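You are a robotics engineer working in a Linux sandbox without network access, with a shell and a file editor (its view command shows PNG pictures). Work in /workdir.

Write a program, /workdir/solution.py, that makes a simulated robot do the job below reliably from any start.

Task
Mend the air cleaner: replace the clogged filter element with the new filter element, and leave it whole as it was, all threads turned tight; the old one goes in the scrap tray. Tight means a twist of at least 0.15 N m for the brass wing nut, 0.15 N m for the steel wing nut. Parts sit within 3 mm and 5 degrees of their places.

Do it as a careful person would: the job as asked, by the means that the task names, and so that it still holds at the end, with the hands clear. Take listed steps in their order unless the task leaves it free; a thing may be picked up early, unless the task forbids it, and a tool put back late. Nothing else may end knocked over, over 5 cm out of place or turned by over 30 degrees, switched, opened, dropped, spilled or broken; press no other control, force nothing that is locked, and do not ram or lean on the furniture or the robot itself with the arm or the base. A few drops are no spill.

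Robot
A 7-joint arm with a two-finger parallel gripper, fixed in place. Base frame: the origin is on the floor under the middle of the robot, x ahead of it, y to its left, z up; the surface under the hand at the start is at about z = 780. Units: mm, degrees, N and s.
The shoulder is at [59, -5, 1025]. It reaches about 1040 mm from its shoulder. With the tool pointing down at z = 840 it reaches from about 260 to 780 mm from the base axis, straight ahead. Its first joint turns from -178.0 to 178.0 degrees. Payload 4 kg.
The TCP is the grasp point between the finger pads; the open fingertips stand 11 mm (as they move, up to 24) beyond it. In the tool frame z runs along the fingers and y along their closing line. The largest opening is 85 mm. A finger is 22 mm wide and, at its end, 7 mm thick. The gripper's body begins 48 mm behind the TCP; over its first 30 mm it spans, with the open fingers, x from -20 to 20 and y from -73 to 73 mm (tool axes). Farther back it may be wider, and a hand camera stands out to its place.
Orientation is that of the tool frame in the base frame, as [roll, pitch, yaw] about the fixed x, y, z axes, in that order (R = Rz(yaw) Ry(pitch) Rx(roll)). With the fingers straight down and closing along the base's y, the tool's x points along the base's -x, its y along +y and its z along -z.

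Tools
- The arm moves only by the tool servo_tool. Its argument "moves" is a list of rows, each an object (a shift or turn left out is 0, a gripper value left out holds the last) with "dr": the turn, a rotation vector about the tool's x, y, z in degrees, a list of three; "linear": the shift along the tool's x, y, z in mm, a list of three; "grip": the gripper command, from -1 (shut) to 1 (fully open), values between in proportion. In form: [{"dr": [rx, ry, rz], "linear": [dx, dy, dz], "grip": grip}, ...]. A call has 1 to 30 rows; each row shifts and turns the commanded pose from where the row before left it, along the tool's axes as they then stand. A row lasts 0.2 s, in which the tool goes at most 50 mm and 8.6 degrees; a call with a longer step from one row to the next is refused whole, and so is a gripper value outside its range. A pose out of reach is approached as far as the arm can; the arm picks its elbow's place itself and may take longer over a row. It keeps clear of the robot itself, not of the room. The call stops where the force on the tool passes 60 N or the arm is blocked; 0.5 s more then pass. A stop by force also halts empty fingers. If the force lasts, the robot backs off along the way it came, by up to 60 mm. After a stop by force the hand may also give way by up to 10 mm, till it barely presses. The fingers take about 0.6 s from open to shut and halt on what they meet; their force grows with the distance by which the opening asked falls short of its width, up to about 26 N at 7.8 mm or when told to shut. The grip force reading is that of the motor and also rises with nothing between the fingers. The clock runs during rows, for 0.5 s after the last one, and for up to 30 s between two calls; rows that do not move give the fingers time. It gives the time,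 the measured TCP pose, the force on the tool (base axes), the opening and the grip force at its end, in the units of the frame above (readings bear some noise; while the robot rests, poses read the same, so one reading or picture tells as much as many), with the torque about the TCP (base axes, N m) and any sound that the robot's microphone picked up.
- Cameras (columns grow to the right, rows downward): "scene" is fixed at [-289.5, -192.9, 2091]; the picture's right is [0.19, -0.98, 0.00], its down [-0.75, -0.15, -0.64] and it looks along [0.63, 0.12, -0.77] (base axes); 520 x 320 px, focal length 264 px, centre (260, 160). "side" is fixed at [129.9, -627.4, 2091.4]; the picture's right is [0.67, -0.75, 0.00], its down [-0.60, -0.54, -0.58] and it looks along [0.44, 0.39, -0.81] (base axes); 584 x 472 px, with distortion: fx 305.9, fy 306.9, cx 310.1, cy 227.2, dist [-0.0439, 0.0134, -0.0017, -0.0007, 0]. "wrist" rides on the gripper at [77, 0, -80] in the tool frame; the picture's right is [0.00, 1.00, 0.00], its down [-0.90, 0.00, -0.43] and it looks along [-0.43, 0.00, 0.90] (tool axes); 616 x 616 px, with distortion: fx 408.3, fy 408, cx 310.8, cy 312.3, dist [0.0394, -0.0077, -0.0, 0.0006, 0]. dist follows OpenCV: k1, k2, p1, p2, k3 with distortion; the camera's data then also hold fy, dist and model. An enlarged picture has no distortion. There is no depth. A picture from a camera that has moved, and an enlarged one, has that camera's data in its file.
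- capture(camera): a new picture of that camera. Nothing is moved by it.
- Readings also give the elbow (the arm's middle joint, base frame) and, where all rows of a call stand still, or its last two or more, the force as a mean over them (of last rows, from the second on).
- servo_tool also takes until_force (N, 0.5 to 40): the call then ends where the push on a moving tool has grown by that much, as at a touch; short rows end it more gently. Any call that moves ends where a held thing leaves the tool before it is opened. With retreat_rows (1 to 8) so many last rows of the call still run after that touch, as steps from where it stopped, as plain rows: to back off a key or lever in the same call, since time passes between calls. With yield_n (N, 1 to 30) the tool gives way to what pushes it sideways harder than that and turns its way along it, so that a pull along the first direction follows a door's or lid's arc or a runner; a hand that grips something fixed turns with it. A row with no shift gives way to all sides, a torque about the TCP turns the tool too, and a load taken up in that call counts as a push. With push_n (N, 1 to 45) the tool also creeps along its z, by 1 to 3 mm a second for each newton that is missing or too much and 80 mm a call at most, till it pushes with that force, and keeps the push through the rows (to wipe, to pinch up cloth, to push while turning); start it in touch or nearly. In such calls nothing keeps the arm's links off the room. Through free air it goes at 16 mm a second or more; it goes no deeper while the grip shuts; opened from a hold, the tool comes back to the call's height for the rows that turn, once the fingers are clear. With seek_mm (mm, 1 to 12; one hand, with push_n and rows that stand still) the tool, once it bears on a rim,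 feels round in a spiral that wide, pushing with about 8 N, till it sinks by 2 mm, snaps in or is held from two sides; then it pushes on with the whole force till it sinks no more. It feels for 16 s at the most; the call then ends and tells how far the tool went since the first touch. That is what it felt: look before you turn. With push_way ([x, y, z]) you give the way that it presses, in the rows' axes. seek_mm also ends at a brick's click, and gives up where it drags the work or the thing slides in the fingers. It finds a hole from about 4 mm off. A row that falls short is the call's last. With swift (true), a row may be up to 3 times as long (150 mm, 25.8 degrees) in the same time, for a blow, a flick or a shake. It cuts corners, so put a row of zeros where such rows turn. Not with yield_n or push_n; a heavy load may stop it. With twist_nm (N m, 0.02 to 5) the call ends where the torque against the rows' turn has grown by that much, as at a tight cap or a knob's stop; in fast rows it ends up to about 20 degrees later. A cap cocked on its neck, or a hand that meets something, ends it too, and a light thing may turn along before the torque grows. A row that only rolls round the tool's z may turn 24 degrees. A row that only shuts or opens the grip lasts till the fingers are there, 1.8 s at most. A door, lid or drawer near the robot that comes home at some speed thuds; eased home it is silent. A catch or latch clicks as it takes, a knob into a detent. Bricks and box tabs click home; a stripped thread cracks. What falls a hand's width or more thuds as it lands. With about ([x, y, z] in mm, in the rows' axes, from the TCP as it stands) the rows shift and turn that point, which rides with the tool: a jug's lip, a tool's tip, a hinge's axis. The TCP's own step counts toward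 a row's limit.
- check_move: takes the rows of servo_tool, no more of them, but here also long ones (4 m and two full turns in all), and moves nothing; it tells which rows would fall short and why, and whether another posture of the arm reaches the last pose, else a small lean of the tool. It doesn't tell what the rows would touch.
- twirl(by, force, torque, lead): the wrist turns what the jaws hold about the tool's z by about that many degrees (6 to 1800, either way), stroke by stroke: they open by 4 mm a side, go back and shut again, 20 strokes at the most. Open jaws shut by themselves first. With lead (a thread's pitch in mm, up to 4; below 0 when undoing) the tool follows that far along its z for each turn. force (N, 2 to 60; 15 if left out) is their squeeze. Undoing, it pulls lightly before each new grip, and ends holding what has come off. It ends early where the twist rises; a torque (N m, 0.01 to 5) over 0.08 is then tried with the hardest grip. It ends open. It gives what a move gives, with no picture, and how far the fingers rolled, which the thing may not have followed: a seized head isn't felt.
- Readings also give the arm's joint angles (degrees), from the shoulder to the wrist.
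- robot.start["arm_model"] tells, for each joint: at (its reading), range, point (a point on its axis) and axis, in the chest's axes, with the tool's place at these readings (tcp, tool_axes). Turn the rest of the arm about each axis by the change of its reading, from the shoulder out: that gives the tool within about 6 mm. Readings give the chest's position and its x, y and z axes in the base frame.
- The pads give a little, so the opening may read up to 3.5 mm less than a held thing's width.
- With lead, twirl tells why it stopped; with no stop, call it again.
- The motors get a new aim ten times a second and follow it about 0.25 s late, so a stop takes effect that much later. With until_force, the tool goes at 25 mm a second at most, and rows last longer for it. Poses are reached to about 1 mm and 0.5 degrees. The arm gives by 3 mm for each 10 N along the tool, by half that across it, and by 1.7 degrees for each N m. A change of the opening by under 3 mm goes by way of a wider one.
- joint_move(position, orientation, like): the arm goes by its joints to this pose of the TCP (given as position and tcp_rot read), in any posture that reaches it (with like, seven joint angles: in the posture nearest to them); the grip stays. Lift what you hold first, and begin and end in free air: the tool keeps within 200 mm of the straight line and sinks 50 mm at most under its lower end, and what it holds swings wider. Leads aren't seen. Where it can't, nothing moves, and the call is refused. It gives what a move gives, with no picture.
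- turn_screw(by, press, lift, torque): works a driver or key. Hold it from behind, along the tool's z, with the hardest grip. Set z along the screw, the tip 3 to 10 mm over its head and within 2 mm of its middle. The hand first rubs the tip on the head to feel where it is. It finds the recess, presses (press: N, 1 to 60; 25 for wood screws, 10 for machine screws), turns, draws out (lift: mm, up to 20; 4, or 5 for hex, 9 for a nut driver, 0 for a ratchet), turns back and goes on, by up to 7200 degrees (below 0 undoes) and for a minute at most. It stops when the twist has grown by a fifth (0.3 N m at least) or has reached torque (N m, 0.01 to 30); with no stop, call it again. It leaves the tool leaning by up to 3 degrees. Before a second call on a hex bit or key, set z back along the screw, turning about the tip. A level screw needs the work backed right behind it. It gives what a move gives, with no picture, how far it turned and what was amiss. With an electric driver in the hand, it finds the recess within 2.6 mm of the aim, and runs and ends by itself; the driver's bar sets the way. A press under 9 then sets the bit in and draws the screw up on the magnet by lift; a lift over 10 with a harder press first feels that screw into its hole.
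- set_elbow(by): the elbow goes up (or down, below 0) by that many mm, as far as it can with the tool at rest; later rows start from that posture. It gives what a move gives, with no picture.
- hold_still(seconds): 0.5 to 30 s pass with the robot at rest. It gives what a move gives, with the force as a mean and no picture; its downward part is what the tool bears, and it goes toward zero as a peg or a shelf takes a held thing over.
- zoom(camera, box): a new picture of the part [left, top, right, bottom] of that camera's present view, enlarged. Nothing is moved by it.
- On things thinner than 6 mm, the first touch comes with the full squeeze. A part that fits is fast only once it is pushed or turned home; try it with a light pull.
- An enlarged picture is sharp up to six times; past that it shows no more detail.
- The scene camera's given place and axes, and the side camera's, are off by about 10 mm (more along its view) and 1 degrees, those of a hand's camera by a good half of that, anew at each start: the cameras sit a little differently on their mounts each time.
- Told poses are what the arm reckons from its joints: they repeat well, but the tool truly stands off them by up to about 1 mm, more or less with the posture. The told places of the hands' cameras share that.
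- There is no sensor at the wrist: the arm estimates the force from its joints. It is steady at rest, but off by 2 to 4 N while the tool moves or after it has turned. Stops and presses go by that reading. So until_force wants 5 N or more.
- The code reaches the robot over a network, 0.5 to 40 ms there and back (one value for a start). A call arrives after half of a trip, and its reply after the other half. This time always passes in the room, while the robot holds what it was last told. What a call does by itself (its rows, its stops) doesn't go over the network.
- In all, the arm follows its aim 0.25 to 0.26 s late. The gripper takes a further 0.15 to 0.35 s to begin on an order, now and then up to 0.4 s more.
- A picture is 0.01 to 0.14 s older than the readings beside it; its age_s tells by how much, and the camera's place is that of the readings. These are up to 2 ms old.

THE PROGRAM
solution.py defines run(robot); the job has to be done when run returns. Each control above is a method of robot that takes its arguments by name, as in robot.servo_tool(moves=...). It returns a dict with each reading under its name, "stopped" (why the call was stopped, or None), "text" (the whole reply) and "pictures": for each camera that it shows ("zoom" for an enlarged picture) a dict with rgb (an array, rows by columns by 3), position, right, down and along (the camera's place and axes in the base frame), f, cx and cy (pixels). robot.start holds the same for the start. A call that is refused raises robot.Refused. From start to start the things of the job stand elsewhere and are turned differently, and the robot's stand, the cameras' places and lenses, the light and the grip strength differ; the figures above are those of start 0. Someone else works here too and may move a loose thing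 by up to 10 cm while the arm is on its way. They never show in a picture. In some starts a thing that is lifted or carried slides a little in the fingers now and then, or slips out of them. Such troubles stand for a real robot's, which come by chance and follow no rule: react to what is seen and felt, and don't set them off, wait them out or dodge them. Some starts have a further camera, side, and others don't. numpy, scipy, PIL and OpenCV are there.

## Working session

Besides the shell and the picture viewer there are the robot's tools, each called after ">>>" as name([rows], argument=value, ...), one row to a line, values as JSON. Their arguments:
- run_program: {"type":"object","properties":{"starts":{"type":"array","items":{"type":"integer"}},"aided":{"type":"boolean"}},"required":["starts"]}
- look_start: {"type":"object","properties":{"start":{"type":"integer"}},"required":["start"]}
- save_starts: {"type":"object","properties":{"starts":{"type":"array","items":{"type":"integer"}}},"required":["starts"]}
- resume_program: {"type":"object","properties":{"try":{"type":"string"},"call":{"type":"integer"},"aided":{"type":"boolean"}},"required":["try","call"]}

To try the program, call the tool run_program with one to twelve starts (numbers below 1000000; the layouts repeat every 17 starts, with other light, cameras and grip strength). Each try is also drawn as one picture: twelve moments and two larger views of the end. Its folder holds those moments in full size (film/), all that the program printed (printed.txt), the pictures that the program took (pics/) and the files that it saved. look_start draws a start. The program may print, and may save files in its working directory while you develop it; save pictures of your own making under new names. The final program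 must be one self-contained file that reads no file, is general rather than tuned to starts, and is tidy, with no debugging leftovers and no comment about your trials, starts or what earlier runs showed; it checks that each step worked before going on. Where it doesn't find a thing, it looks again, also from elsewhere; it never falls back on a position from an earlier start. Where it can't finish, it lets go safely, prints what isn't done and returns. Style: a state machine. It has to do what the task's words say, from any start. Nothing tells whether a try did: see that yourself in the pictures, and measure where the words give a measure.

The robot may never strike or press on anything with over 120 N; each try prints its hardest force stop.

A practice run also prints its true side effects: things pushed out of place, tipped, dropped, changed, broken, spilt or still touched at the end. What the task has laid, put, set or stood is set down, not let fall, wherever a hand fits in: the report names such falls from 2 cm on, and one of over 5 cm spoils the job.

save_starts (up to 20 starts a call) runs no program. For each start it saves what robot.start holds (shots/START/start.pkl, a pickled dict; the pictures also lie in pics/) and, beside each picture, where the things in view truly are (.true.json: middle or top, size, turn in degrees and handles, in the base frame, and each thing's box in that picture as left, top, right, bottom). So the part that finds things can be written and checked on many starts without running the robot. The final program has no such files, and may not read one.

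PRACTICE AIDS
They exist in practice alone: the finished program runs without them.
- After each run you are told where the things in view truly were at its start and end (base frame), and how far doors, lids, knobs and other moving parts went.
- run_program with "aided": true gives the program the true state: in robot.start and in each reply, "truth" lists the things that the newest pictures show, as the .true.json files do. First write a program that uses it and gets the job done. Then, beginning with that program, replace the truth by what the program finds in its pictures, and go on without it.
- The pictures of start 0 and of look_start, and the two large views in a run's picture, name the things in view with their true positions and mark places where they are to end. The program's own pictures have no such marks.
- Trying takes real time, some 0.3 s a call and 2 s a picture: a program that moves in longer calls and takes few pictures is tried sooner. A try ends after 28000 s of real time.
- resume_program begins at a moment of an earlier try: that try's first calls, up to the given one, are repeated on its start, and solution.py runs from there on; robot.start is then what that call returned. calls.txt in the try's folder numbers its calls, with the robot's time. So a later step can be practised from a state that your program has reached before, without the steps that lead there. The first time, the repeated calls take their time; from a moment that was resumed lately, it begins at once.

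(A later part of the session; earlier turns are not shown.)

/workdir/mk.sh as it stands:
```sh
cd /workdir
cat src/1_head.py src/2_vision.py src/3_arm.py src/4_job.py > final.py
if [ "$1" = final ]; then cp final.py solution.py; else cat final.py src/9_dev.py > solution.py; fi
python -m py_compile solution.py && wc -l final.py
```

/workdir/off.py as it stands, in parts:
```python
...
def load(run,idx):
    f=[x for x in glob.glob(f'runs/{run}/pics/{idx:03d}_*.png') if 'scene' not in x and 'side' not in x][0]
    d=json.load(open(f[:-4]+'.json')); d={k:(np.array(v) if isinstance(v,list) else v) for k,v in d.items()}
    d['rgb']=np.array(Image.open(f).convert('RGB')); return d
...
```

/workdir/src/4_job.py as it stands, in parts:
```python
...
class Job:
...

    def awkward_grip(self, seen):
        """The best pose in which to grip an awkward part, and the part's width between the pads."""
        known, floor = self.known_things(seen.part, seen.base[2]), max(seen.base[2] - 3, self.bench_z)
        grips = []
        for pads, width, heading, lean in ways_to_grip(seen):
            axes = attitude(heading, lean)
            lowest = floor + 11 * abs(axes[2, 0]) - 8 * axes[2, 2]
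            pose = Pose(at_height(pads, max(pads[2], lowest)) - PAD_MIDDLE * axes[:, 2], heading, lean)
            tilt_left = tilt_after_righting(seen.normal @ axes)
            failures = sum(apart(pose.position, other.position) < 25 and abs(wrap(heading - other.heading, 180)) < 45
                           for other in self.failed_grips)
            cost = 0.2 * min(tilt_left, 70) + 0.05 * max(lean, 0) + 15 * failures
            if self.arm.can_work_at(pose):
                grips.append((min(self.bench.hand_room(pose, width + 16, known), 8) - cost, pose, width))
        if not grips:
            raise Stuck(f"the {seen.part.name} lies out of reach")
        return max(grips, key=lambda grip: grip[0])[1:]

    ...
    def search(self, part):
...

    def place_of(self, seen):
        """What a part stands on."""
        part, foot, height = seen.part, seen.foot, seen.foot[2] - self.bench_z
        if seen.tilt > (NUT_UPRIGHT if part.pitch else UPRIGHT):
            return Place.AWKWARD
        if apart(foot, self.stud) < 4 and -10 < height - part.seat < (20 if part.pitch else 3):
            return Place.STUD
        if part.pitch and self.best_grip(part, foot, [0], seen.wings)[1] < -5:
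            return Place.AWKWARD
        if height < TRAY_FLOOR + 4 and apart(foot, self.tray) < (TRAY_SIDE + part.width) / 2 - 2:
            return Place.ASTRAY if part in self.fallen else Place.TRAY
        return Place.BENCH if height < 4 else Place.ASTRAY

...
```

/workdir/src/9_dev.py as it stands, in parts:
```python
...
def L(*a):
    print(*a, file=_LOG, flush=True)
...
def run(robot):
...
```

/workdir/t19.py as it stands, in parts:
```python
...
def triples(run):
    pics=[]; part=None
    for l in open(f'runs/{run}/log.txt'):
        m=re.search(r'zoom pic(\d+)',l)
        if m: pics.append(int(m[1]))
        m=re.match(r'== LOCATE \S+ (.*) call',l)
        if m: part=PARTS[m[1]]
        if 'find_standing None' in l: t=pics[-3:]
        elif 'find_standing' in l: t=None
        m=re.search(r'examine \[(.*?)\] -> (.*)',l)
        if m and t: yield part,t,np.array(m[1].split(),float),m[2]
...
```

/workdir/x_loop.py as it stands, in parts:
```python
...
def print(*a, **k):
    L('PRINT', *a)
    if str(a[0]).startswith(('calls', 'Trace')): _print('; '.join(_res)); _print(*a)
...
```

>>> run_program(starts=[2,5,9,11,14,15], aided=true)

```text
start 2: the program crashed; ended at 0 s after 0 calls; force stops 0; side effects: none; picture: runs/035_start2/film.png
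truly, at the start (base frame, mm): new filter element middle [665.0, -178.0, 807.0], turned 143.0 degrees; red cover middle [566.0, -283.0, 885.0], turned -135.0 degrees; steel wing nut middle [566.0, -283.0, 942.0], turned -135.0 degrees; air scrap top [424.0, -410.0, 784.0], turned -135.0 degrees
truly, at the end (base frame, mm): new filter element middle [665.0, -178.0, 807.0], turned 143.0 degrees; red cover middle [566.0, -283.0, 885.0], turned -135.0 degrees; steel wing nut middle [566.0, -283.0, 942.0], turned -135.0 degrees; air scrap top [424.0, -410.0, 784.0], turned -135.0 degrees
nt(*a, file=_LOG, flush=True)
    ~~~~~^^^^^^^^^^^^^^^^^^^^^^^^^^^
  File "solution.py", line 1845, in print
    L('PRINT', *a)
    ~^^^^^^^^^^^^^
  File "solution.py", line 1697, in L
    print(*a, file=_LOG, flush=True)
    ~~~~~^^^^^^^^^^^^^^^^^^^^^^^^^^^
  File "solution.py", line 1845, in print
    L('PRINT', *a)
    ~^^^^^^^^^^^^^
  File "solution.py", line 1697, in L
    print(*a, file=_LOG, flush=True)
    ~~~~~^^^^^^^^^^^^^^^^^^^^^^^^^^^
  File "solution.py", line 1845, in print
    L('PRINT', *a)
    ~^^^^^^^^^^^^^
  File "solution.py", line 1697, in L
    print(*a, file=_LOG, flush=True)
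    ~~~~~^^^^^^^^^^^^^^^^^^^^^^^^^^^
  File "solution.py", line 1845, in print
    L('PRINT', *a)
    ~^^^^^^^^^^^^^
  File "solution.py", line 1697, in L
    print(*a, file=_LOG, flush=True)
    ~~~~~^^^^^^^^^^^^^^^^^^^^^^^^^^^
  File "solution.py", line 1845, in print
    L('PRINT', *a)
    ~^^^^^^^^^^^^^
  File "solution.py", line 1697, in L
    print(*a, file=_LOG, flush=True)
    ~~~~~^^^^^^^^^^^^^^^^^^^^^^^^^^^
  File "solution.py", line 1845, in print
    L('PRINT', *a)
    ~^^^^^^^^^^^^^
  File "solution.py", line 1697, in L
    print(*a, file=_LOG, flush=True)
    ~~~~~^^^^^^^^^^^^^^^^^^^^^^^^^^^
  File "solution.py", line 1845, in print
    L('PRINT', *a)
    ~^^^^^^^^^^^^^
  File "solution.py", line 1697, in L
    print(*a, file=_LOG, flush=True)
    ~~~~~^^^^^^^^^^^^^^^^^^^^^^^^^^^
  File "solution.py", line 1845, in print
    L('PRINT', *a)
    ~^^^^^^^^^^^^^
  File "solution.py", line 1697, in L
    print(*a, file=_LOG, flush=True)
    ~~~~~^^^^^^^^^^^^^^^^^^^^^^^^^^^
  File "solution.py", line 1845, in print
    L('PRINT', *a)
    ~^^^^^^^^^^^^^
  File "solution.py", line 1697, in L
    print(*a, file=_LOG, flush=True)
    ~~~~~^^^^^^^^^^^^^^^^^^^^^^^^^^^
  File "solution.py", line 1845, in print
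    L('PRINT', *a)
    ~^^^^^^^^^^^^^
  File "solution.py", line 1697, in L
    print(*a, file=_LOG, flush=True)
    ~~~~~^^^^^^^^^^^^^^^^^^^^^^^^^^^
  File "solution.py", line 1845, in print
    L('PRINT', *a)
    ~^^^^^^^^^^^^^
  File "solution.py", line 1697, in L
    print(*a, file=_LOG, flush=True)
    ~~~~~^^^^^^^^^^^^^^^^^^^^^^^^^^^
  File "solution.py", line 1845, in print
    L('PRINT', *a)
    ~^^^^^^^^^^^^^
  File "solution.py", line 1697, in L
    print(*a, file=_LOG, flush=True)
    ~~~~~^^^^^^^^^^^^^^^^^^^^^^^^^^^
  File "solution.py", line 1845, in print
    L('PRINT', *a)
    ~^^^^^^^^^^^^^
RecursionError: maximum recursion depth exceeded

start 5: the program crashed; ended at 0 s after 0 calls; force stops 0; side effects: none; picture: runs/035_start5/film.png
truly, at the start (base frame, mm): new filter element middle [578.0, -178.0, 807.0], turned -56.0 degrees; red cover middle [495.0, -424.0, 885.0], turned -135.0 degrees; steel wing nut middle [495.0, -424.0, 942.0], turned -135.0 degrees; air scrap top [354.0, -551.0, 784.0], turned -135.0 degrees
truly, at the end (base frame, mm): new filter element middle [578.0, -178.0, 807.0], turned -56.0 degrees; red cover middle [495.0, -424.0, 885.0], turned -135.0 degrees; steel wing nut middle [495.0, -424.0, 942.0], turned -135.0 degrees; air scrap top [354.0, -551.0, 784.0], turned -135.0 degrees
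nt(*a, file=_LOG, flush=True)
    ~~~~~^^^^^^^^^^^^^^^^^^^^^^^^^^^
  File "solution.py", line 1845, in print
    L('PRINT', *a)
    ~^^^^^^^^^^^^^
  File "solution.py", line 1697, in L
    print(*a, file=_LOG, flush=True)
    ~~~~~^^^^^^^^^^^^^^^^^^^^^^^^^^^
  File "solution.py", line 1845, in print
    L('PRINT', *a)
    ~^^^^^^^^^^^^^
  File "solution.py", line 1697, in L
    print(*a, file=_LOG, flush=True)
    ~~~~~^^^^^^^^^^^^^^^^^^^^^^^^^^^
  File "solution.py", line 1845, in print
    L('PRINT', *a)
    ~^^^^^^^^^^^^^
  File "solution.py", line 1697, in L
    print(*a, file=_LOG, flush=True)
    ~~~~~^^^^^^^^^^^^^^^^^^^^^^^^^^^
  File "solution.py", line 1845, in print
    L('PRINT', *a)
    ~^^^^^^^^^^^^^
  File "solution.py", line 1697, in L
    print(*a, file=_LOG, flush=True)
    ~~~~~^^^^^^^^^^^^^^^^^^^^^^^^^^^
  File "solution.py", line 1845, in print
    L('PRINT', *a)
    ~^^^^^^^^^^^^^
  File "solution.py", line 1697, in L
    print(*a, file=_LOG, flush=True)
    ~~~~~^^^^^^^^^^^^^^^^^^^^^^^^^^^
  File "solution.py", line 1845, in print
    L('PRINT', *a)
    ~^^^^^^^^^^^^^
  File "solution.py", line 1697, in L
    print(*a, file=_LOG, flush=True)
    ~~~~~^^^^^^^^^^^^^^^^^^^^^^^^^^^
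  File "solution.py", line 1845, in print
    L('PRINT', *a)
    ~^^^^^^^^^^^^^
  File "solution.py", line 1697, in L
    print(*a, file=_LOG, flush=True)
    ~~~~~^^^^^^^^^^^^^^^^^^^^^^^^^^^
  File "solution.py", line 1845, in print
    L('PRINT', *a)
    ~^^^^^^^^^^^^^
  File "solution.py", line 1697, in L
    print(*a, file=_LOG, flush=True)
    ~~~~~^^^^^^^^^^^^^^^^^^^^^^^^^^^
  File "solution.py", line 1845, in print
    L('PRINT', *a)
    ~^^^^^^^^^^^^^
  File "solution.py", line 1697, in L
    print(*a, file=_LOG, flush=True)
    ~~~~~^^^^^^^^^^^^^^^^^^^^^^^^^^^
  File "solution.py", line 1845, in print
    L('PRINT', *a)
    ~^^^^^^^^^^^^^
  File "solution.py", line 1697, in L
    print(*a, file=_LOG, flush=True)
    ~~~~~^^^^^^^^^^^^^^^^^^^^^^^^^^^
  File "solution.py", line 1845, in print
    L('PRINT', *a)
    ~^^^^^^^^^^^^^
  File "solution.py", line 1697, in L
    print(*a, file=_LOG, flush=True)
    ~~~~~^^^^^^^^^^^^^^^^^^^^^^^^^^^
  File "solution.py", line 1845, in print
    L('PRINT', *a)
    ~^^^^^^^^^^^^^
  File "solution.py", line 1697, in L
    print(*a, file=_LOG, flush=True)
    ~~~~~^^^^^^^^^^^^^^^^^^^^^^^^^^^
  File "solution.py", line 1845, in print
    L('PRINT', *a)
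    ~^^^^^^^^^^^^^
RecursionError: maximum recursion depth exceeded

start 9: the program crashed; ended at 0 s after 0 calls; force stops 0; side effects: none; picture: runs/035_start9/film.png
truly, at the start (base frame, mm): new filter element middle [396.0, -181.0, 807.0], turned -17.0 degrees; red cover middle [495.0, -283.0, 885.0], turned -135.0 degrees; steel wing nut middle [495.0, -283.0, 942.0], turned -135.0 degrees; air scrap top [354.0, -410.0, 784.0], turned -135.0 degrees; scrap tray middle [354.0, -410.0, 795.0], turned -135.0 degrees; air cleaner housing middle [495.0, -283.0, 861.0], turned -135.0 degrees
truly, at the end (base frame, mm): new filter element middle [396.0, -181.0, 807.0], turned -17.0 degrees; red cover middle [495.0, -283.0, 885.0], turned -135.0 degrees; steel wing nut middle [495.0, -283.0, 942.0], turned -135.0 degrees; air scrap top [354.0, -410.0, 784.0], turned -135.0 degrees; scrap tray middle [354.0, -410.0, 795.0], turned -135.0 degrees; air cleaner housing middle [495.0, -283.0, 861.0], turned -135.0 degrees
nt(*a, file=_LOG, flush=True)
    ~~~~~^^^^^^^^^^^^^^^^^^^^^^^^^^^
  File "solution.py", line 1845, in print
    L('PRINT', *a)
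    ~^^^^^^^^^^^^^
  File "solution.py", line 1697, in L
    print(*a, file=_LOG, flush=True)
    ~~~~~^^^^^^^^^^^^^^^^^^^^^^^^^^^
  File "solution.py", line 1845, in print
    L('PRINT', *a)
    ~^^^^^^^^^^^^^
  File "solution.py", line 1697, in L
    print(*a, file=_LOG, flush=True)
    ~~~~~^^^^^^^^^^^^^^^^^^^^^^^^^^^
  File "solution.py", line 1845, in print
    L('PRINT', *a)
    ~^^^^^^^^^^^^^
  File "solution.py", line 1697, in L
    print(*a, file=_LOG, flush=True)
    ~~~~~^^^^^^^^^^^^^^^^^^^^^^^^^^^
  File "solution.py", line 1845, in print
    L('PRINT', *a)
    ~^^^^^^^^^^^^^
  File "solution.py", line 1697, in L
    print(*a, file=_LOG, flush=True)
    ~~~~~^^^^^^^^^^^^^^^^^^^^^^^^^^^
  File "solution.py", line 1845, in print
    L('PRINT', *a)
    ~^^^^^^^^^^^^^
  File "solution.py", line 1697, in L
    print(*a, file=_LOG, flush=True)
    ~~~~~^^^^^^^^^^^^^^^^^^^^^^^^^^^
  File "solution.py", line 1845, in print
    L('PRINT', *a)
    ~^^^^^^^^^^^^^
  File "solution.py", line 1697, in L
    print(*a, file=_LOG, flush=True)
    ~~~~~^^^^^^^^^^^^^^^^^^^^^^^^^^^
  File "solution.py", line 1845, in print
    L('PRINT', *a)
    ~^^^^^^^^^^^^^
  File "solution.py", line 1697, in L
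    print(*a, file=_LOG, flush=True)
    ~~~~~^^^^^^^^^^^^^^^^^^^^^^^^^^^
  File "solution.py", line 1845, in print
    L('PRINT', *a)
    ~^^^^^^^^^^^^^
  File "solution.py", line 1697, in L
    print(*a, file=_LOG, flush=True)
    ~~~~~^^^^^^^^^^^^^^^^^^^^^^^^^^^
  File "solution.py", line 1845, in print
    L('PRINT', *a)
    ~^^^^^^^^^^^^^
  File "solution.py", line 1697, in L
    print(*a, file=_LOG, flush=True)
    ~~~~~^^^^^^^^^^^^^^^^^^^^^^^^^^^
  File "solution.py", line 1845, in print
    L('PRINT', *a)
    ~^^^^^^^^^^^^^
  File "solution.py", line 1697, in L
    print(*a, file=_LOG, flush=True)
    ~~~~~^^^^^^^^^^^^^^^^^^^^^^^^^^^
  File "solution.py", line 1845, in print
    L('PRINT', *a)
    ~^^^^^^^^^^^^^
  File "solution.py", line 1697, in L
    print(*a, file=_LOG, flush=True)
    ~~~~~^^^^^^^^^^^^^^^^^^^^^^^^^^^
  File "solution.py", line 1845, in print
    L('PRINT', *a)
    ~^^^^^^^^^^^^^
  File "solution.py", line 1697, in L
    print(*a, file=_LOG, flush=True)
    ~~~~~^^^^^^^^^^^^^^^^^^^^^^^^^^^
  File "solution.py", line 1845, in print
    L('PRINT', *a)
    ~^^^^^^^^^^^^^
RecursionError: maximum recursion depth exceeded

start 11: the program crashed; ended at 0 s after 0 calls; force stops 0; side effects: none; picture: runs/035_start11/film.png
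truly, at the start (base frame, mm): new filter element middle [515.0, -58.0, 807.0], turned 168.0 degrees; red cover middle [530.0, -247.0, 885.0], turned -135.0 degrees; steel wing nut middle [530.0, -247.0, 942.0], turned -135.0 degrees; air scrap top [389.0, -375.0, 784.0], turned -135.0 degrees; scrap tray middle [389.0, -375.0, 795.0], turned -135.0 degrees
truly, at the end (base frame, mm): new filter element middle [515.0, -58.0, 807.0], turned 168.0 degrees; red cover middle [530.0, -247.0, 885.0], turned -135.0 degrees; steel wing nut middle [530.0, -247.0, 942.0], turned -135.0 degrees; air scrap top [389.0, -375.0, 784.0], turned -135.0 degrees; scrap tray middle [389.0, -375.0, 795.0], turned -135.0 degrees
nt(*a, file=_LOG, flush=True)
    ~~~~~^^^^^^^^^^^^^^^^^^^^^^^^^^^
  File "solution.py", line 1845, in print
    L('PRINT', *a)
    ~^^^^^^^^^^^^^
  File "solution.py", line 1697, in L
    print(*a, file=_LOG, flush=True)
    ~~~~~^^^^^^^^^^^^^^^^^^^^^^^^^^^
  File "solution.py", line 1845, in print
    L('PRINT', *a)
    ~^^^^^^^^^^^^^
  File "solution.py", line 1697, in L
    print(*a, file=_LOG, flush=True)
    ~~~~~^^^^^^^^^^^^^^^^^^^^^^^^^^^
  File "solution.py", line 1845, in print
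    L('PRINT', *a)
    ~^^^^^^^^^^^^^
  File "solution.py", line 1697, in L
    print(*a, file=_LOG, flush=True)
    ~~~~~^^^^^^^^^^^^^^^^^^^^^^^^^^^
  File "solution.py", line 1845, in print
    L('PRINT', *a)
    ~^^^^^^^^^^^^^
  File "solution.py", line 1697, in L
    print(*a, file=_LOG, flush=True)
    ~~~~~^^^^^^^^^^^^^^^^^^^^^^^^^^^
  File "solution.py", line 1845, in print
    L('PRINT', *a)
    ~^^^^^^^^^^^^^
  File "solution.py", line 1697, in L
    print(*a, file=_LOG, flush=True)
    ~~~~~^^^^^^^^^^^^^^^^^^^^^^^^^^^
  File "solution.py", line 1845, in print
    L('PRINT', *a)
    ~^^^^^^^^^^^^^
  File "solution.py", line 1697, in L
    print(*a, file=_LOG, flush=True)
    ~~~~~^^^^^^^^^^^^^^^^^^^^^^^^^^^
  File "solution.py", line 1845, in print
    L('PRINT', *a)
    ~^^^^^^^^^^^^^
  File "solution.py", line 1697, in L
    print(*a, file=_LOG, flush=True)
    ~~~~~^^^^^^^^^^^^^^^^^^^^^^^^^^^
  File "solution.py", line 1845, in print
    L('PRINT', *a)
    ~^^^^^^^^^^^^^
  File "solution.py", line 1697, in L
    print(*a, file=_LOG, flush=True)
    ~~~~~^^^^^^^^^^^^^^^^^^^^^^^^^^^
  File "solution.py", line 1845, in print
    L('PRINT', *a)
    ~^^^^^^^^^^^^^
  File "solution.py", line 1697, in L
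    print(*a, file=_LOG, flush=True)
    ~~~~~^^^^^^^^^^^^^^^^^^^^^^^^^^^
  File "solution.py", line 1845, in print
    L('PRINT', *a)
    ~^^^^^^^^^^^^^
  File "solution.py", line 1697, in L
    print(*a, file=_LOG, flush=True)
    ~~~~~^^^^^^^^^^^^^^^^^^^^^^^^^^^
  File "solution.py", line 1845, in print
    L('PRINT', *a)
    ~^^^^^^^^^^^^^
  File "solution.py", line 1697, in L
    print(*a, file=_LOG, flush=True)
    ~~~~~^^^^^^^^^^^^^^^^^^^^^^^^^^^
  File "solution.py", line 1845, in print
    L('PRINT', *a)
    ~^^^^^^^^^^^^^
  File "solution.py", line 1697, in L
    print(*a, file=_LOG, flush=True)
    ~~~~~^^^^^^^^^^^^^^^^^^^^^^^^^^^
  File "solution.py", line 1845, in print
    L('PRINT', *a)
    ~^^^^^^^^^^^^^
RecursionError: maximum recursion depth exceeded

start 14: the program crashed; ended at 0 s after 0 calls; force stops 0; side effects: none; picture: runs/035_start14/film.png
truly, at the start (base frame, mm): new filter element middle [401.0, -283.0, 807.0], turned -154.0 degrees; red cover middle [460.0, -389.0, 885.0], turned -135.0 degrees; steel wing nut middle [460.0, -389.0, 942.0], turned -135.0 degrees; air scrap top [318.0, -516.0, 784.0], turned -135.0 degrees; scrap tray middle [318.0, -516.0, 795.0], turned -135.0 degrees
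truly, at the end (base frame, mm): new filter element middle [401.0, -283.0, 807.0], turned -154.0 degrees; red cover middle [460.0, -389.0, 885.0], turned -135.0 degrees; steel wing nut middle [460.0, -389.0, 942.0], turned -135.0 degrees; air scrap top [318.0, -516.0, 784.0], turned -135.0 degrees; scrap tray middle [318.0, -516.0, 795.0], turned -135.0 degrees
nt(*a, file=_LOG, flush=True)
    ~~~~~^^^^^^^^^^^^^^^^^^^^^^^^^^^
  File "solution.py", line 1845, in print
    L('PRINT', *a)
    ~^^^^^^^^^^^^^
  File "solution.py", line 1697, in L
    print(*a, file=_LOG, flush=True)
    ~~~~~^^^^^^^^^^^^^^^^^^^^^^^^^^^
  File "solution.py", line 1845, in print
    L('PRINT', *a)
    ~^^^^^^^^^^^^^
  File "solution.py", line 1697, in L
    print(*a, file=_LOG, flush=True)
    ~~~~~^^^^^^^^^^^^^^^^^^^^^^^^^^^
  File "solution.py", line 1845, in print
    L('PRINT', *a)
    ~^^^^^^^^^^^^^
  File "solution.py", line 1697, in L
    print(*a, file=_LOG, flush=True)
    ~~~~~^^^^^^^^^^^^^^^^^^^^^^^^^^^
  File "solution.py", line 1845, in print
    L('PRINT', *a)
    ~^^^^^^^^^^^^^
  File "solution.py", line 1697, in L
    print(*a, file=_LOG, flush=True)
    ~~~~~^^^^^^^^^^^^^^^^^^^^^^^^^^^
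  File "solution.py", line 1845, in print
    L('PRINT', *a)
    ~^^^^^^^^^^^^^
  File "solution.py", line 1697, in L
    print(*a, file=_LOG, flush=True)
    ~~~~~^^^^^^^^^^^^^^^^^^^^^^^^^^^
  File "solution.py", line 1845, in print
    L('PRINT', *a)
    ~^^^^^^^^^^^^^
  File "solution.py", line 1697, in L
    print(*a, file=_LOG, flush=True)
    ~~~~~^^^^^^^^^^^^^^^^^^^^^^^^^^^
  File "solution.py", line 1845, in print
    L('PRINT', *a)
    ~^^^^^^^^^^^^^
  File "solution.py", line 1697, in L
    print(*a, file=_LOG, flush=True)
    ~~~~~^^^^^^^^^^^^^^^^^^^^^^^^^^^
  File "solution.py", line 1845, in print
    L('PRINT', *a)
    ~^^^^^^^^^^^^^
  File "solution.py", line 1697, in L
    print(*a, file=_LOG, flush=True)
    ~~~~~^^^^^^^^^^^^^^^^^^^^^^^^^^^
  File "solution.py", line 1845, in print
    L('PRINT', *a)
    ~^^^^^^^^^^^^^
  File "solution.py", line 1697, in L
    print(*a, file=_LOG, flush=True)
    ~~~~~^^^^^^^^^^^^^^^^^^^^^^^^^^^
  File "solution.py", line 1845, in print
    L('PRINT', *a)
    ~^^^^^^^^^^^^^
  File "solution.py", line 1697, in L
    print(*a, file=_LOG, flush=True)
    ~~~~~^^^^^^^^^^^^^^^^^^^^^^^^^^^
  File "solution.py", line 1845, in print
    L('PRINT', *a)
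    ~^^^^^^^^^^^^^
  File "solution.py", line 1697, in L
    print(*a, file=_LOG, flush=True)
    ~~~~~^^^^^^^^^^^^^^^^^^^^^^^^^^^
  File "solution.py", line 1845, in print
    L('PRINT', *a)
    ~^^^^^^^^^^^^^
  File "solution.py", line 1697, in L
    print(*a, file=_LOG, flush=True)
    ~~~~~^^^^^^^^^^^^^^^^^^^^^^^^^^^
  File "solution.py", line 1845, in print
    L('PRINT', *a)
    ~^^^^^^^^^^^^^
RecursionError: maximum recursion depth exceeded

start 15: the program crashed; ended at 0 s after 0 calls; force stops 0; side effects: none; picture: runs/035_start15/film.png
truly, at the start (base frame, mm): new filter element middle [611.0, -174.0, 807.0], turned -5.0 degrees; red cover middle [566.0, -353.0, 885.0], turned -135.0 degrees; steel wing nut middle [566.0, -353.0, 942.0], turned -135.0 degrees; air scrap top [424.0, -481.0, 784.0], turned -135.0 degrees
truly, at the end (base frame, mm): new filter element middle [611.0, -174.0, 807.0], turned -5.0 degrees; red cover middle [566.0, -353.0, 885.0], turned -135.0 degrees; steel wing nut middle [566.0, -353.0, 942.0], turned -135.0 degrees; air scrap top [424.0, -481.0, 784.0], turned -135.0 degrees
nt(*a, file=_LOG, flush=True)
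    ~~~~~^^^^^^^^^^^^^^^^^^^^^^^^^^^
  File "solution.py", line 1845, in print
    L('PRINT', *a)
    ~^^^^^^^^^^^^^
  File "solution.py", line 1697, in L
    print(*a, file=_LOG, flush=True)
    ~~~~~^^^^^^^^^^^^^^^^^^^^^^^^^^^
  File "solution.py", line 1845, in print
    L('PRINT', *a)
    ~^^^^^^^^^^^^^
  File "solution.py", line 1697, in L
    print(*a, file=_LOG, flush=True)
    ~~~~~^^^^^^^^^^^^^^^^^^^^^^^^^^^
  File "solution.py", line 1845, in print
    L('PRINT', *a)
    ~^^^^^^^^^^^^^
  File "solution.py", line 1697, in L
    print(*a, file=_LOG, flush=True)
    ~~~~~^^^^^^^^^^^^^^^^^^^^^^^^^^^
  File "solution.py", line 1845, in print
    L('PRINT', *a)
    ~^^^^^^^^^^^^^
  File "solution.py", line 1697, in L
    print(*a, file=_LOG, flush=True)
    ~~~~~^^^^^^^^^^^^^^^^^^^^^^^^^^^
  File "solution.py", line 1845, in print
    L('PRINT', *a)
    ~^^^^^^^^^^^^^
  File "solution.py", line 1697, in L
    print(*a, file=_LOG, flush=True)
    ~~~~~^^^^^^^^^^^^^^^^^^^^^^^^^^^
  File "solution.py", line 1845, in print
    L('PRINT', *a)
    ~^^^^^^^^^^^^^
  File "solution.py", line 1697, in L
    print(*a, file=_LOG, flush=True)
    ~~~~~^^^^^^^^^^^^^^^^^^^^^^^^^^^
  File "solution.py", line 1845, in print
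    L('PRINT', *a)
    ~^^^^^^^^^^^^^
  File "solution.py", line 1697, in L
    print(*a, file=_LOG, flush=True)
    ~~~~~^^^^^^^^^^^^^^^^^^^^^^^^^^^
  File "solution.py", line 1845, in print
    L('PRINT', *a)
    ~^^^^^^^^^^^^^
  File "solution.py", line 1697, in L
    print(*a, file=_LOG, flush=True)
    ~~~~~^^^^^^^^^^^^^^^^^^^^^^^^^^^
  File "solution.py", line 1845, in print
    L('PRINT', *a)
    ~^^^^^^^^^^^^^
  File "solution.py", line 1697, in L
    print(*a, file=_LOG, flush=True)
    ~~~~~^^^^^^^^^^^^^^^^^^^^^^^^^^^
  File "solution.py", line 1845, in print
    L('PRINT', *a)
    ~^^^^^^^^^^^^^
  File "solution.py", line 1697, in L
    print(*a, file=_LOG, flush=True)
    ~~~~~^^^^^^^^^^^^^^^^^^^^^^^^^^^
  File "solution.py", line 1845, in print
    L('PRINT', *a)
    ~^^^^^^^^^^^^^
  File "solution.py", line 1697, in L
    print(*a, file=_LOG, flush=True)
    ~~~~~^^^^^^^^^^^^^^^^^^^^^^^^^^^
  File "solution.py", line 1845, in print
    L('PRINT', *a)
    ~^^^^^^^^^^^^^
  File "solution.py", line 1697, in L
    print(*a, file=_LOG, flush=True)
    ~~~~~^^^^^^^^^^^^^^^^^^^^^^^^^^^
  File "solution.py", line 1845, in print
    L('PRINT', *a)
    ~^^^^^^^^^^^^^
RecursionError: maximum recursion depth exceeded
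```

```bash
cd /workdir && sed -i "s/^    print(\*a, file=_LOG, flush=True)/    _LOG.write(' '.join(map(str, a)) + '\\\\n'); _LOG.flush()/" src/9_dev.py && sed -n 6,8p src/9_dev.py && cat > smoke.py <<'E'
import pickle,os,sys
sys.path.insert(0,'/workdir'); os.makedirs('/tmp/smoke',exist_ok=True); os.chdir('/tmp/smoke')
import solution
class R:
    class Refused(Exception): pass
    start=pickle.load(open('/workdir/shots/0/start.pkl','rb'))
    def __getattr__(s,n):
        def f(**k): raise R.Refused('smoke')
        return f
solution.run(R())
E
sh mk.sh && cat x_loop.py >> solution.py && python smoke.py 2>&1 | tail -3 | cut -c1-200
```

```text
def L(*a):
    _LOG.write(' '.join(map(str, a)) + '\n'); _LOG.flush()
np.set_printoptions(precision=2, suppress=True, linewidth=200)
1690 final.py
FAIL steel None now None call 10
calls 10 pics 0 cpu 1
```

>>> run_program(starts=[2,5,9,11,14,15], aided=true)

```text
start 2: the program ran to its end; ended at 1664 s after 829 calls; force stops 0; side effects: air cover on the floor; air plate is still touched; picture: runs/036_start2/film.png
truly, at the start (base frame, mm): new filter element middle [665.0, -178.0, 807.0], turned 143.0 degrees; red cover middle [566.0, -283.0, 885.0], turned -135.0 degrees; steel wing nut middle [566.0, -283.0, 942.0], turned -135.0 degrees; air scrap top [424.0, -410.0, 784.0], turned -135.0 degrees
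truly, at the end (base frame, mm): new filter element middle [665.0, -178.0, 807.0], turned 143.0 degrees; foam sleeve middle [566.0, -283.0, 864.0], turned -135.0 degrees; white retaining plate middle [566.0, -284.0, 897.0], turned -138.0 degrees; red cover middle [656.0, 99.0, 43.0], turned -124.0 degrees; brass wing nut middle [502.0, -228.0, 789.0], turned 132.0 degrees; steel wing nut middle [509.0, -215.0, 790.0], turned 134.0 degrees; clogged filter element middle [566.0, -284.0, 865.0], turned -135.0 degrees; air scrap top [424.0, -410.0, 784.0], turned -135.0 degrees; air cleaner housing middle [566.0, -283.0, 861.0], turned -135.0 degrees; scrap tray middle [424.0, -410.0, 795.0], turned -135.0 degrees; clay plant pot middle [827.0, -403.0, 850.0], turned -135.0 degrees; clay plant pot middle [665.0, -566.0, 850.0], turned -135.0 degrees; pot of mint middle [797.0, 85.0, 871.0], turned -129.0 degrees
FAIL steel ([500.0, -217.0], 780.0, 154.0, 0) now ([500.0, -217.0], 780.0, 154.0, 0) call 300; ok red c t91 z761 s6; ok brass t0 z780 s4; FAIL red c None now ([656.0, 99.0], -16.0, -124.0, 91) call 706; FAIL brass ([502.0, -228.0], 776.0, 131.0, 90) now ([502.0, -228.0], 776.0, 132.0, 90) call 824
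calls 824 pics 218 cpu 178

start 5: the program ran to its end; ended at 1502 s after 777 calls; force stops 0; side effects: air cover on the floor; picture: runs/036_start5/film.png
truly, at the start (base frame, mm): new filter element middle [578.0, -178.0, 807.0], turned -56.0 degrees; red cover middle [495.0, -424.0, 885.0], turned -135.0 degrees; steel wing nut middle [495.0, -424.0, 942.0], turned -135.0 degrees; air scrap top [354.0, -551.0, 784.0], turned -135.0 degrees
truly, at the end (base frame, mm): new filter element middle [578.0, -178.0, 807.0], turned -56.0 degrees; foam sleeve middle [495.0, -424.0, 864.0], turned -135.0 degrees; white retaining plate middle [495.0, -424.0, 897.0], turned -135.0 degrees; red cover middle [707.0, -117.0, 47.0], turned -142.0 degrees; brass wing nut middle [361.0, -369.0, 787.0], turned -57.0 degrees; steel wing nut middle [442.0, -286.0, 790.0], turned 144.0 degrees; air scrap top [354.0, -551.0, 784.0], turned -135.0 degrees; air cleaner housing middle [495.0, -424.0, 861.0], turned -135.0 degrees; scrap tray middle [354.0, -551.0, 795.0], turned -135.0 degrees; pot of mint middle [726.0, -57.0, 871.0], turned -129.0 degrees; clay plant pot middle [757.0, -544.0, 850.0], turned -135.0 degrees; pot of mint middle [871.0, -201.0, 870.0], turned -159.0 degrees; clay plant pot middle [594.0, -707.0, 850.0], turned -135.0 degrees
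ok steel t0 z780 s1; FAIL red c None now ([707.0, -117.0], 0.0, -142.0, 180) call 290; ok brass t90 z776 s1; ok steel t0 z780 s1; ok brass t90 z776 s1; FAIL brass None now ([361.0, -369.0], 774.0, -57.0, 125) call 708; ok steel t0 z780 s1
calls 771 pics 196 cpu 132

start 9: the program ran to its end; ended at 1653 s after 873 calls; force stops 0; side effects: air cover was dropped, not set down; picture: runs/036_start9/film.png
truly, at the start (base frame, mm): new filter element middle [396.0, -181.0, 807.0], turned -17.0 degrees; red cover middle [495.0, -283.0, 885.0], turned -135.0 degrees; steel wing nut middle [495.0, -283.0, 942.0], turned -135.0 degrees; air scrap top [354.0, -410.0, 784.0], turned -135.0 degrees; scrap tray middle [354.0, -410.0, 795.0], turned -135.0 degrees; air cleaner housing middle [495.0, -283.0, 861.0], turned -135.0 degrees
truly, at the end (base frame, mm): new filter element middle [369.0, -144.0, 807.0], turned -24.0 degrees; foam sleeve middle [497.0, -284.0, 864.0], turned -135.0 degrees; white retaining plate middle [496.0, -283.0, 897.0], turned -137.0 degrees; red cover middle [586.0, -157.0, 827.0], turned -29.0 degrees; steel wing nut middle [312.0, -283.0, 790.0], turned -23.0 degrees; air scrap top [354.0, -410.0, 784.0], turned -135.0 degrees; air cleaner housing middle [495.0, -283.0, 861.0], turned -135.0 degrees; pot of mint middle [725.0, 83.0, 871.0], turned -127.0 degrees; pot of mint middle [871.0, -60.0, 870.0], turned -159.0 degrees; clay plant pot middle [757.0, -403.0, 850.0], turned -135.0 degrees; scrap tray middle [354.0, -410.0, 795.0], turned -135.0 degrees; clay plant pot middle [594.0, -566.0, 850.0], turned -135.0 degrees; pot of mint middle [1011.0, -193.0, 878.0], turned -155.0 degrees
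ok steel t0 z780 s1; ok red c t0 z780 s1; ok brass t90 z776 s1; ok steel t0 z802 s1; ok red c t91 z761 s1; FAIL brass ([425.0, -240.0], 780.0, 131.0, 0) now ([425.0, -240.0], 780.0, 131.0, 0) call 635; ok steel t0 z780 s1; ok red c t95 z768 s2
calls 865 pics 233 cpu 149

start 11: the program ran to its end; ended at 1542 s after 792 calls; force stops 0; side effects: none; picture: runs/036_start11/film.png
truly, at the start (base frame, mm): new filter element middle [515.0, -58.0, 807.0], turned 168.0 degrees; red cover middle [530.0, -247.0, 885.0], turned -135.0 degrees; steel wing nut middle [530.0, -247.0, 942.0], turned -135.0 degrees; air scrap top [389.0, -375.0, 784.0], turned -135.0 degrees; scrap tray middle [389.0, -375.0, 795.0], turned -135.0 degrees
truly, at the end (base frame, mm): new filter element middle [515.0, -58.0, 807.0], turned 168.0 degrees; foam sleeve middle [532.0, -248.0, 864.0], turned -135.0 degrees; white retaining plate middle [531.0, -247.0, 897.0], turned -88.0 degrees; red cover middle [254.0, -358.0, 822.0], turned -154.0 degrees; brass wing nut middle [463.0, -213.0, 796.0], turned 135.0 degrees; steel wing nut middle [381.0, -229.0, 790.0], turned -35.0 degrees; air scrap top [389.0, -375.0, 784.0], turned -135.0 degrees; scrap tray middle [389.0, -375.0, 795.0], turned -135.0 degrees; air cleaner housing middle [530.0, -247.0, 861.0], turned -135.0 degrees; clay plant pot middle [629.0, -530.0, 850.0], turned -135.0 degrees; clay plant pot middle [792.0, -368.0, 850.0], turned -135.0 degrees
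ok steel t0 z780 s2; FAIL red c ([429.0, -195.0], 770.0, -133.0, 91) now ([254.0, -358.0], 761.0, -154.0, 91) call 547; FAIL brass ([463.0, -214.0], 777.0, 134.0, 75) now ([463.0, -213.0], 777.0, 135.0, 75) call 670; ok steel t0 z780 s1; ok steel t0 z780 s1
calls 787 pics 201 cpu 137

start 14: the program ran to its end; ended at 1956 s after 937 calls; force stops 0; side effects: air nut inner is still touched; air cover was dropped, not set down; picture: runs/036_start14/film.png
truly, at the start (base frame, mm): new filter element middle [401.0, -283.0, 807.0], turned -154.0 degrees; red cover middle [460.0, -389.0, 885.0], turned -135.0 degrees; steel wing nut middle [460.0, -389.0, 942.0], turned -135.0 degrees; air scrap top [318.0, -516.0, 784.0], turned -135.0 degrees; scrap tray middle [318.0, -516.0, 795.0], turned -135.0 degrees
truly, at the end (base frame, mm): new filter element middle [377.0, -207.0, 807.0], turned -131.0 degrees; foam sleeve middle [460.0, -390.0, 864.0], turned -135.0 degrees; white retaining plate middle [460.0, -389.0, 897.0], turned -135.0 degrees; red cover middle [447.0, -248.0, 823.0], turned -145.0 degrees; brass wing nut middle [564.0, -251.0, 789.0], turned 94.0 degrees; steel wing nut middle [412.0, -309.0, 787.0], turned -48.0 degrees; air scrap top [318.0, -516.0, 784.0], turned -135.0 degrees; air cleaner housing middle [460.0, -389.0, 861.0], turned -135.0 degrees; pot of mint middle [691.0, -21.0, 871.0], turned -129.0 degrees; pot of mint middle [835.0, -166.0, 870.0], turned -159.0 degrees; clay plant pot middle [721.0, -509.0, 850.0], turned -135.0 degrees; scrap tray middle [318.0, -516.0, 795.0], turned -135.0 degrees; pot of mint middle [976.0, -299.0, 878.0], turned -155.0 degrees; clay plant pot middle [559.0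, -672.0, 850.0], turned -135.0 degrees
FAIL steel ([391.0, -336.0], 780.0, -40.0, 0) now ([391.0, -336.0], 780.0, -40.0, 0) call 308; ok red c t180 z780 s2; ok brass t0 z780 s1; ok red c t91 z777 s1; ok brass t90 z776 s2; FAIL red c ([447.0, -248.0], 769.0, -145.0, 91) now ([447.0, -248.0], 769.0, -145.0, 91) call 796; FAIL brass ([357.0, -345.0], 774.0, 72.0, 125) now ([564.0, -251.0], 777.0, 94.0, 107) call 930
calls 930 pics 242 cpu 174

start 15: the program ran to its end; ended at 1462 s after 765 calls; force stops 0; side effects: air housing is still touched; picture: runs/036_start15/film.png
truly, at the start (base frame, mm): new filter element middle [611.0, -174.0, 807.0], turned -5.0 degrees; red cover middle [566.0, -353.0, 885.0], turned -135.0 degrees; steel wing nut middle [566.0, -353.0, 942.0], turned -135.0 degrees; air scrap top [424.0, -481.0, 784.0], turned -135.0 degrees
truly, at the end (base frame, mm): 
ok steel t0 z780 s1; FAIL red c ([567.0, -229.0], 763.0, -41.0, 126) now ([567.0, -229.0], 763.0, -41.0, 126) call 270; ok brass t0 z780 s1; FAIL steel None now ([524.0, -185.0], 778.0, 143.0, 11) call 539; ok brass t0 z780 s1; FAIL brass ([519.0, -292.0], 780.0, -119.0, 0) now ([519.0, -292.0], 780.0, -119.0, 0) call 760
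calls 760 pics 234 cpu 214
```

```bash
cd /workdir && rm -rf src_v4 && cp -r src src_v4 && cat > fl.py <<'E'
# usage: fl.py run call -> digest of the recovery that ended at that call
import sys,re
run,call=sys.argv[1],int(sys.argv[2]); L=open(f'runs/{run}/log.txt').read().split('\n')
end=max(i for i,l in enumerate(L) if l.startswith('RESULT') and f'call {call}' in l)
beg=max(i for i in range(end) if L[i].startswith('#') and 'FORCED' in L[i])
out=[];last=''
for l in L[beg:end]:
    if l.startswith('#') and 'servo' in l: last=l
    l=re.sub(r'np.float64|Pose\(position=array|, roll=0.0\)|Place\.|red |wing nut ','',l); l=re.sub(r'(\d\.\d)\d+',r'\1',l); l=re.sub(r'\s+',' ',l).strip()
    if l.startswith('examine') and not l.endswith('None'): out.append(l.split('-> ')[1])
    elif l.startswith('examine'): out.append('x')
    elif l.startswith(('awkward_grip','place_of')): out.append(l.split(' ',1)[1])
    elif l.startswith('== LOCATE'): out.append('\nL'+re.search(r'call (\d+)',l)[1])
    elif l.startswith('!!'): out.append(l[3:50].replace('Setback ','!')+' @'+re.search(r' p(\[.*?\])',last)[1]+re.search(r'gap[\d.]+',last)[0])
print(run,call,' '.join(out).replace('x x x x','4x')[:int(sys.argv[3]) if len(sys.argv)>3 else 700])
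E
python fl.py 036_start2 300; python fl.py 036_start9 635; python fl.py 036_start14 308; python fl.py 036_start15 760;  python fl.py 036_start15 539; python fl.py 036_start5 708
```

```text
036_start2 300 !a move was FORCED DROP @[499.2, -236.0, 984.7]gap0.0 
L189 steel foot[ 499.7 -216.8 779.4] tilt0.0 sup0.8 w154 AWKWARD (([ 499.7, -216.8, 802.4]), heading=334.0, lean=0, (17.7)) !the fingers do not get down round it @[501.4, -217.4, 817.4]gap33.5 
L202 steel foot[ 500.0 -217. 780.2 ] tilt0.0 sup0.6 w154 AWKWARD (([ 500.0, -217. , 803.2 ]), heading=274.0, lean=0, (37.5)) !the fingers do not get down round it @[500.9, -216.9, 840.6]gap54.0 
L213 steel foot[ 500.0 -216.6 779.8] tilt0.0 sup0.7 w154 AWKWARD (([ 500.0, -216.6, 802.8]), heading=334.0, lean=0, (17.7)) !the fingers do not get down round it @[501.4, -217.4, 817.5]gap34.5 
L226 steel foot[ 500.1 -216.8 780.0] tilt0.0 sup0.6 w154 AWKWA
036_start9 635 !a move was FORCED DROP @[446.5, -237.3, 984.2]gap0.0 
L524 brass foot[ 424.2 -239.5 778.3] tilt0.0 sup0.6 w130 AWKWARD (([ 419.7, -237.9, 804.2]), heading=340.0, lean=20, (20.9)) !the fingers do not get down round it @[419.8, -238.5, 820.2]gap37.2 
L537 brass foot[ 424.4 -239.7 778.6] tilt0.0 sup0.7 w130 AWKWARD (([ 419.9, -238.0, 804.2]), heading=340.0, lean=20, (20.9)) !the fingers do not get down round it @[418.6, -238.0, 819.8]gap37.6 
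L550 brass foot[ 424.9 -239.7 778.4] tilt0.0 sup0.7 w130 AWKWARD (([ 423.3, -230.8, 803.7]), heading=280.0, lean=40, (20.9)) !the fingers do not get down round it @[423.2, -231.5, 818.4]gap37.6 
L563 brass foot[ 424.1 -239.4 779.2 ] tilt0.0 sup0.7 w130 AW
036_start14 308 !a move was FORCED DROP @[417.4, -335.0, 984.3]gap0.0 
L201 steel foot[ 391.7 -336.3 780.0] tilt0.0 sup0.6 w140 steel foot[ 391.7 -336.6 780.3] tilt0.0 sup0.6 w140 AWKWARD (([ 388.0, -333.6 , 804.5]), heading=320.0, lean=20, (17.7)) !the fingers do not get down round it @[389.2, -334.9, 821.4]gap33.6 
L220 steel foot[ 391.5 -336.5 779.9] tilt0.0 sup0.7 w140 AWKWARD (([ 387.8, -333.5, 804.5]), heading=320.0, lean=20, (17.7)) !the fingers do not get down round it @[389.7, -335.0, 818.9]gap34.5 
L233 steel foot[ 391.8 -336.4 780.1] tilt0.0 sup0.7 w140 AWKWARD (([ 391.8, -336.4, 803.1]), heading=200.0, lean=0, (37.5)) !the fingers do not get down round it @[392.5, -336.9, 825.7]gap53.1 
L246 ste
036_start15 760 !a move was FORCED DROP @[520.1, -307.8, 984.0]gap0.0 
L666 brass foot[ 518.3 -293.0 778.2 ] tilt0.0 sup0.7 w60 AWKWARD (([ 515.9, -288.9, 804.3]), heading=300.0, lean=20, (32.3)) !the fingers do not get down round it @[517.3, -292.6, 867.9]gap48.5 
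L677 brass foot[ 518. -292.9 778.3] tilt0.0 sup0.7 w60 AWKWARD (([ 515.6 , -288.8, 804.3]), heading=300.0, lean=20, (32.3)) !the fingers do not get down round it @[517.8, -292.3, 858.1]gap48.5 
L688 brass foot[ 518.2 -293.0 778.4] tilt0.0 sup0.7 w60 AWKWARD (([ 509.2, -293.0, 803.8]), heading=360.0, lean=40, (32.3)) !the fingers do not get down round it @[512.7, -293.7, 858.1]gap48.0 
L699 brass foot[ 517.9 -293.2 778.4] tilt0.0 sup0.6 w60 AWKWAR
036_start15 539 !a move was FORCED DROP @[399.0, -362.8, 985.2]gap0.0 
L285 brass foot[ 383.5 -368.9 778.8] tilt0.0 sup0.6 w110 BENCH !it is not where it was @[522.9, -187.7, 846.6]gap42.0 
L322 steel foot[ 524.8 -188.9 780.1] tilt0.0 sup0.6 w136 BENCH !it is not where it was @[525.7, -187.9, 846.7]gap42.5 
L336 steel foot[ 524.0 -187.4 779.8] tilt0.0 sup0.5 w140 BENCH !it is not where it was @[524.8, -186.9, 846.6]gap42.0 
L350 steel foot[ 523.9 -187.2 779.9] tilt0.0 sup0.6 w140 BENCH !it is not where it was @[524.7, -186.9, 846.1]gap42.0 
L364 steel foot[ 523.8 -187.1 779.8 ] tilt0.0 sup0.7 w140 BENCH !it is not where it was @[524.9, -186.8, 846.6]gap42.5 
L378 steel foot[ 522.1 -185.5 780.1] tilt0.0 sup0
036_start5 708 !a move was FORCED DROP @[443.3, -371.1, 984.9]gap0.0 
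L423 x x brass foot[ 657.2 -167.6 787.4] tilt89.1 sup0.7 w88 AWKWARD (([ 661.5 , -167.8 , 804.5]), heading=-1.8, lean=20, (35.0)) !it does not stand where it was put @[357.1, -370.8, 849.4]gap35.5 
L485 brass foot[ 353.9 -376.5 790.5] tilt111.4 sup0.7 w135 AWKWARD (([ 360.7, -370.2 , 802.1 ]), heading=-46.7, lean=0, 20) !it does not stand where it was put @[358.7, -372.7, 849.6]gap36.5 
L510 brass foot[ 352.3 -374.8 790.8] tilt111.8 sup0.7 w126 AWKWARD (([ 360.2, -369.9, 802.1 ]), heading=-57.8, lean=0, 20) !it does not stand where it was put @[357.8, -372.3, 849.6]gap35.5 
L535 brass foot[ 352.4 -375.7 790.4] tilt112.1 sup0.7 w126 AWKWA
```

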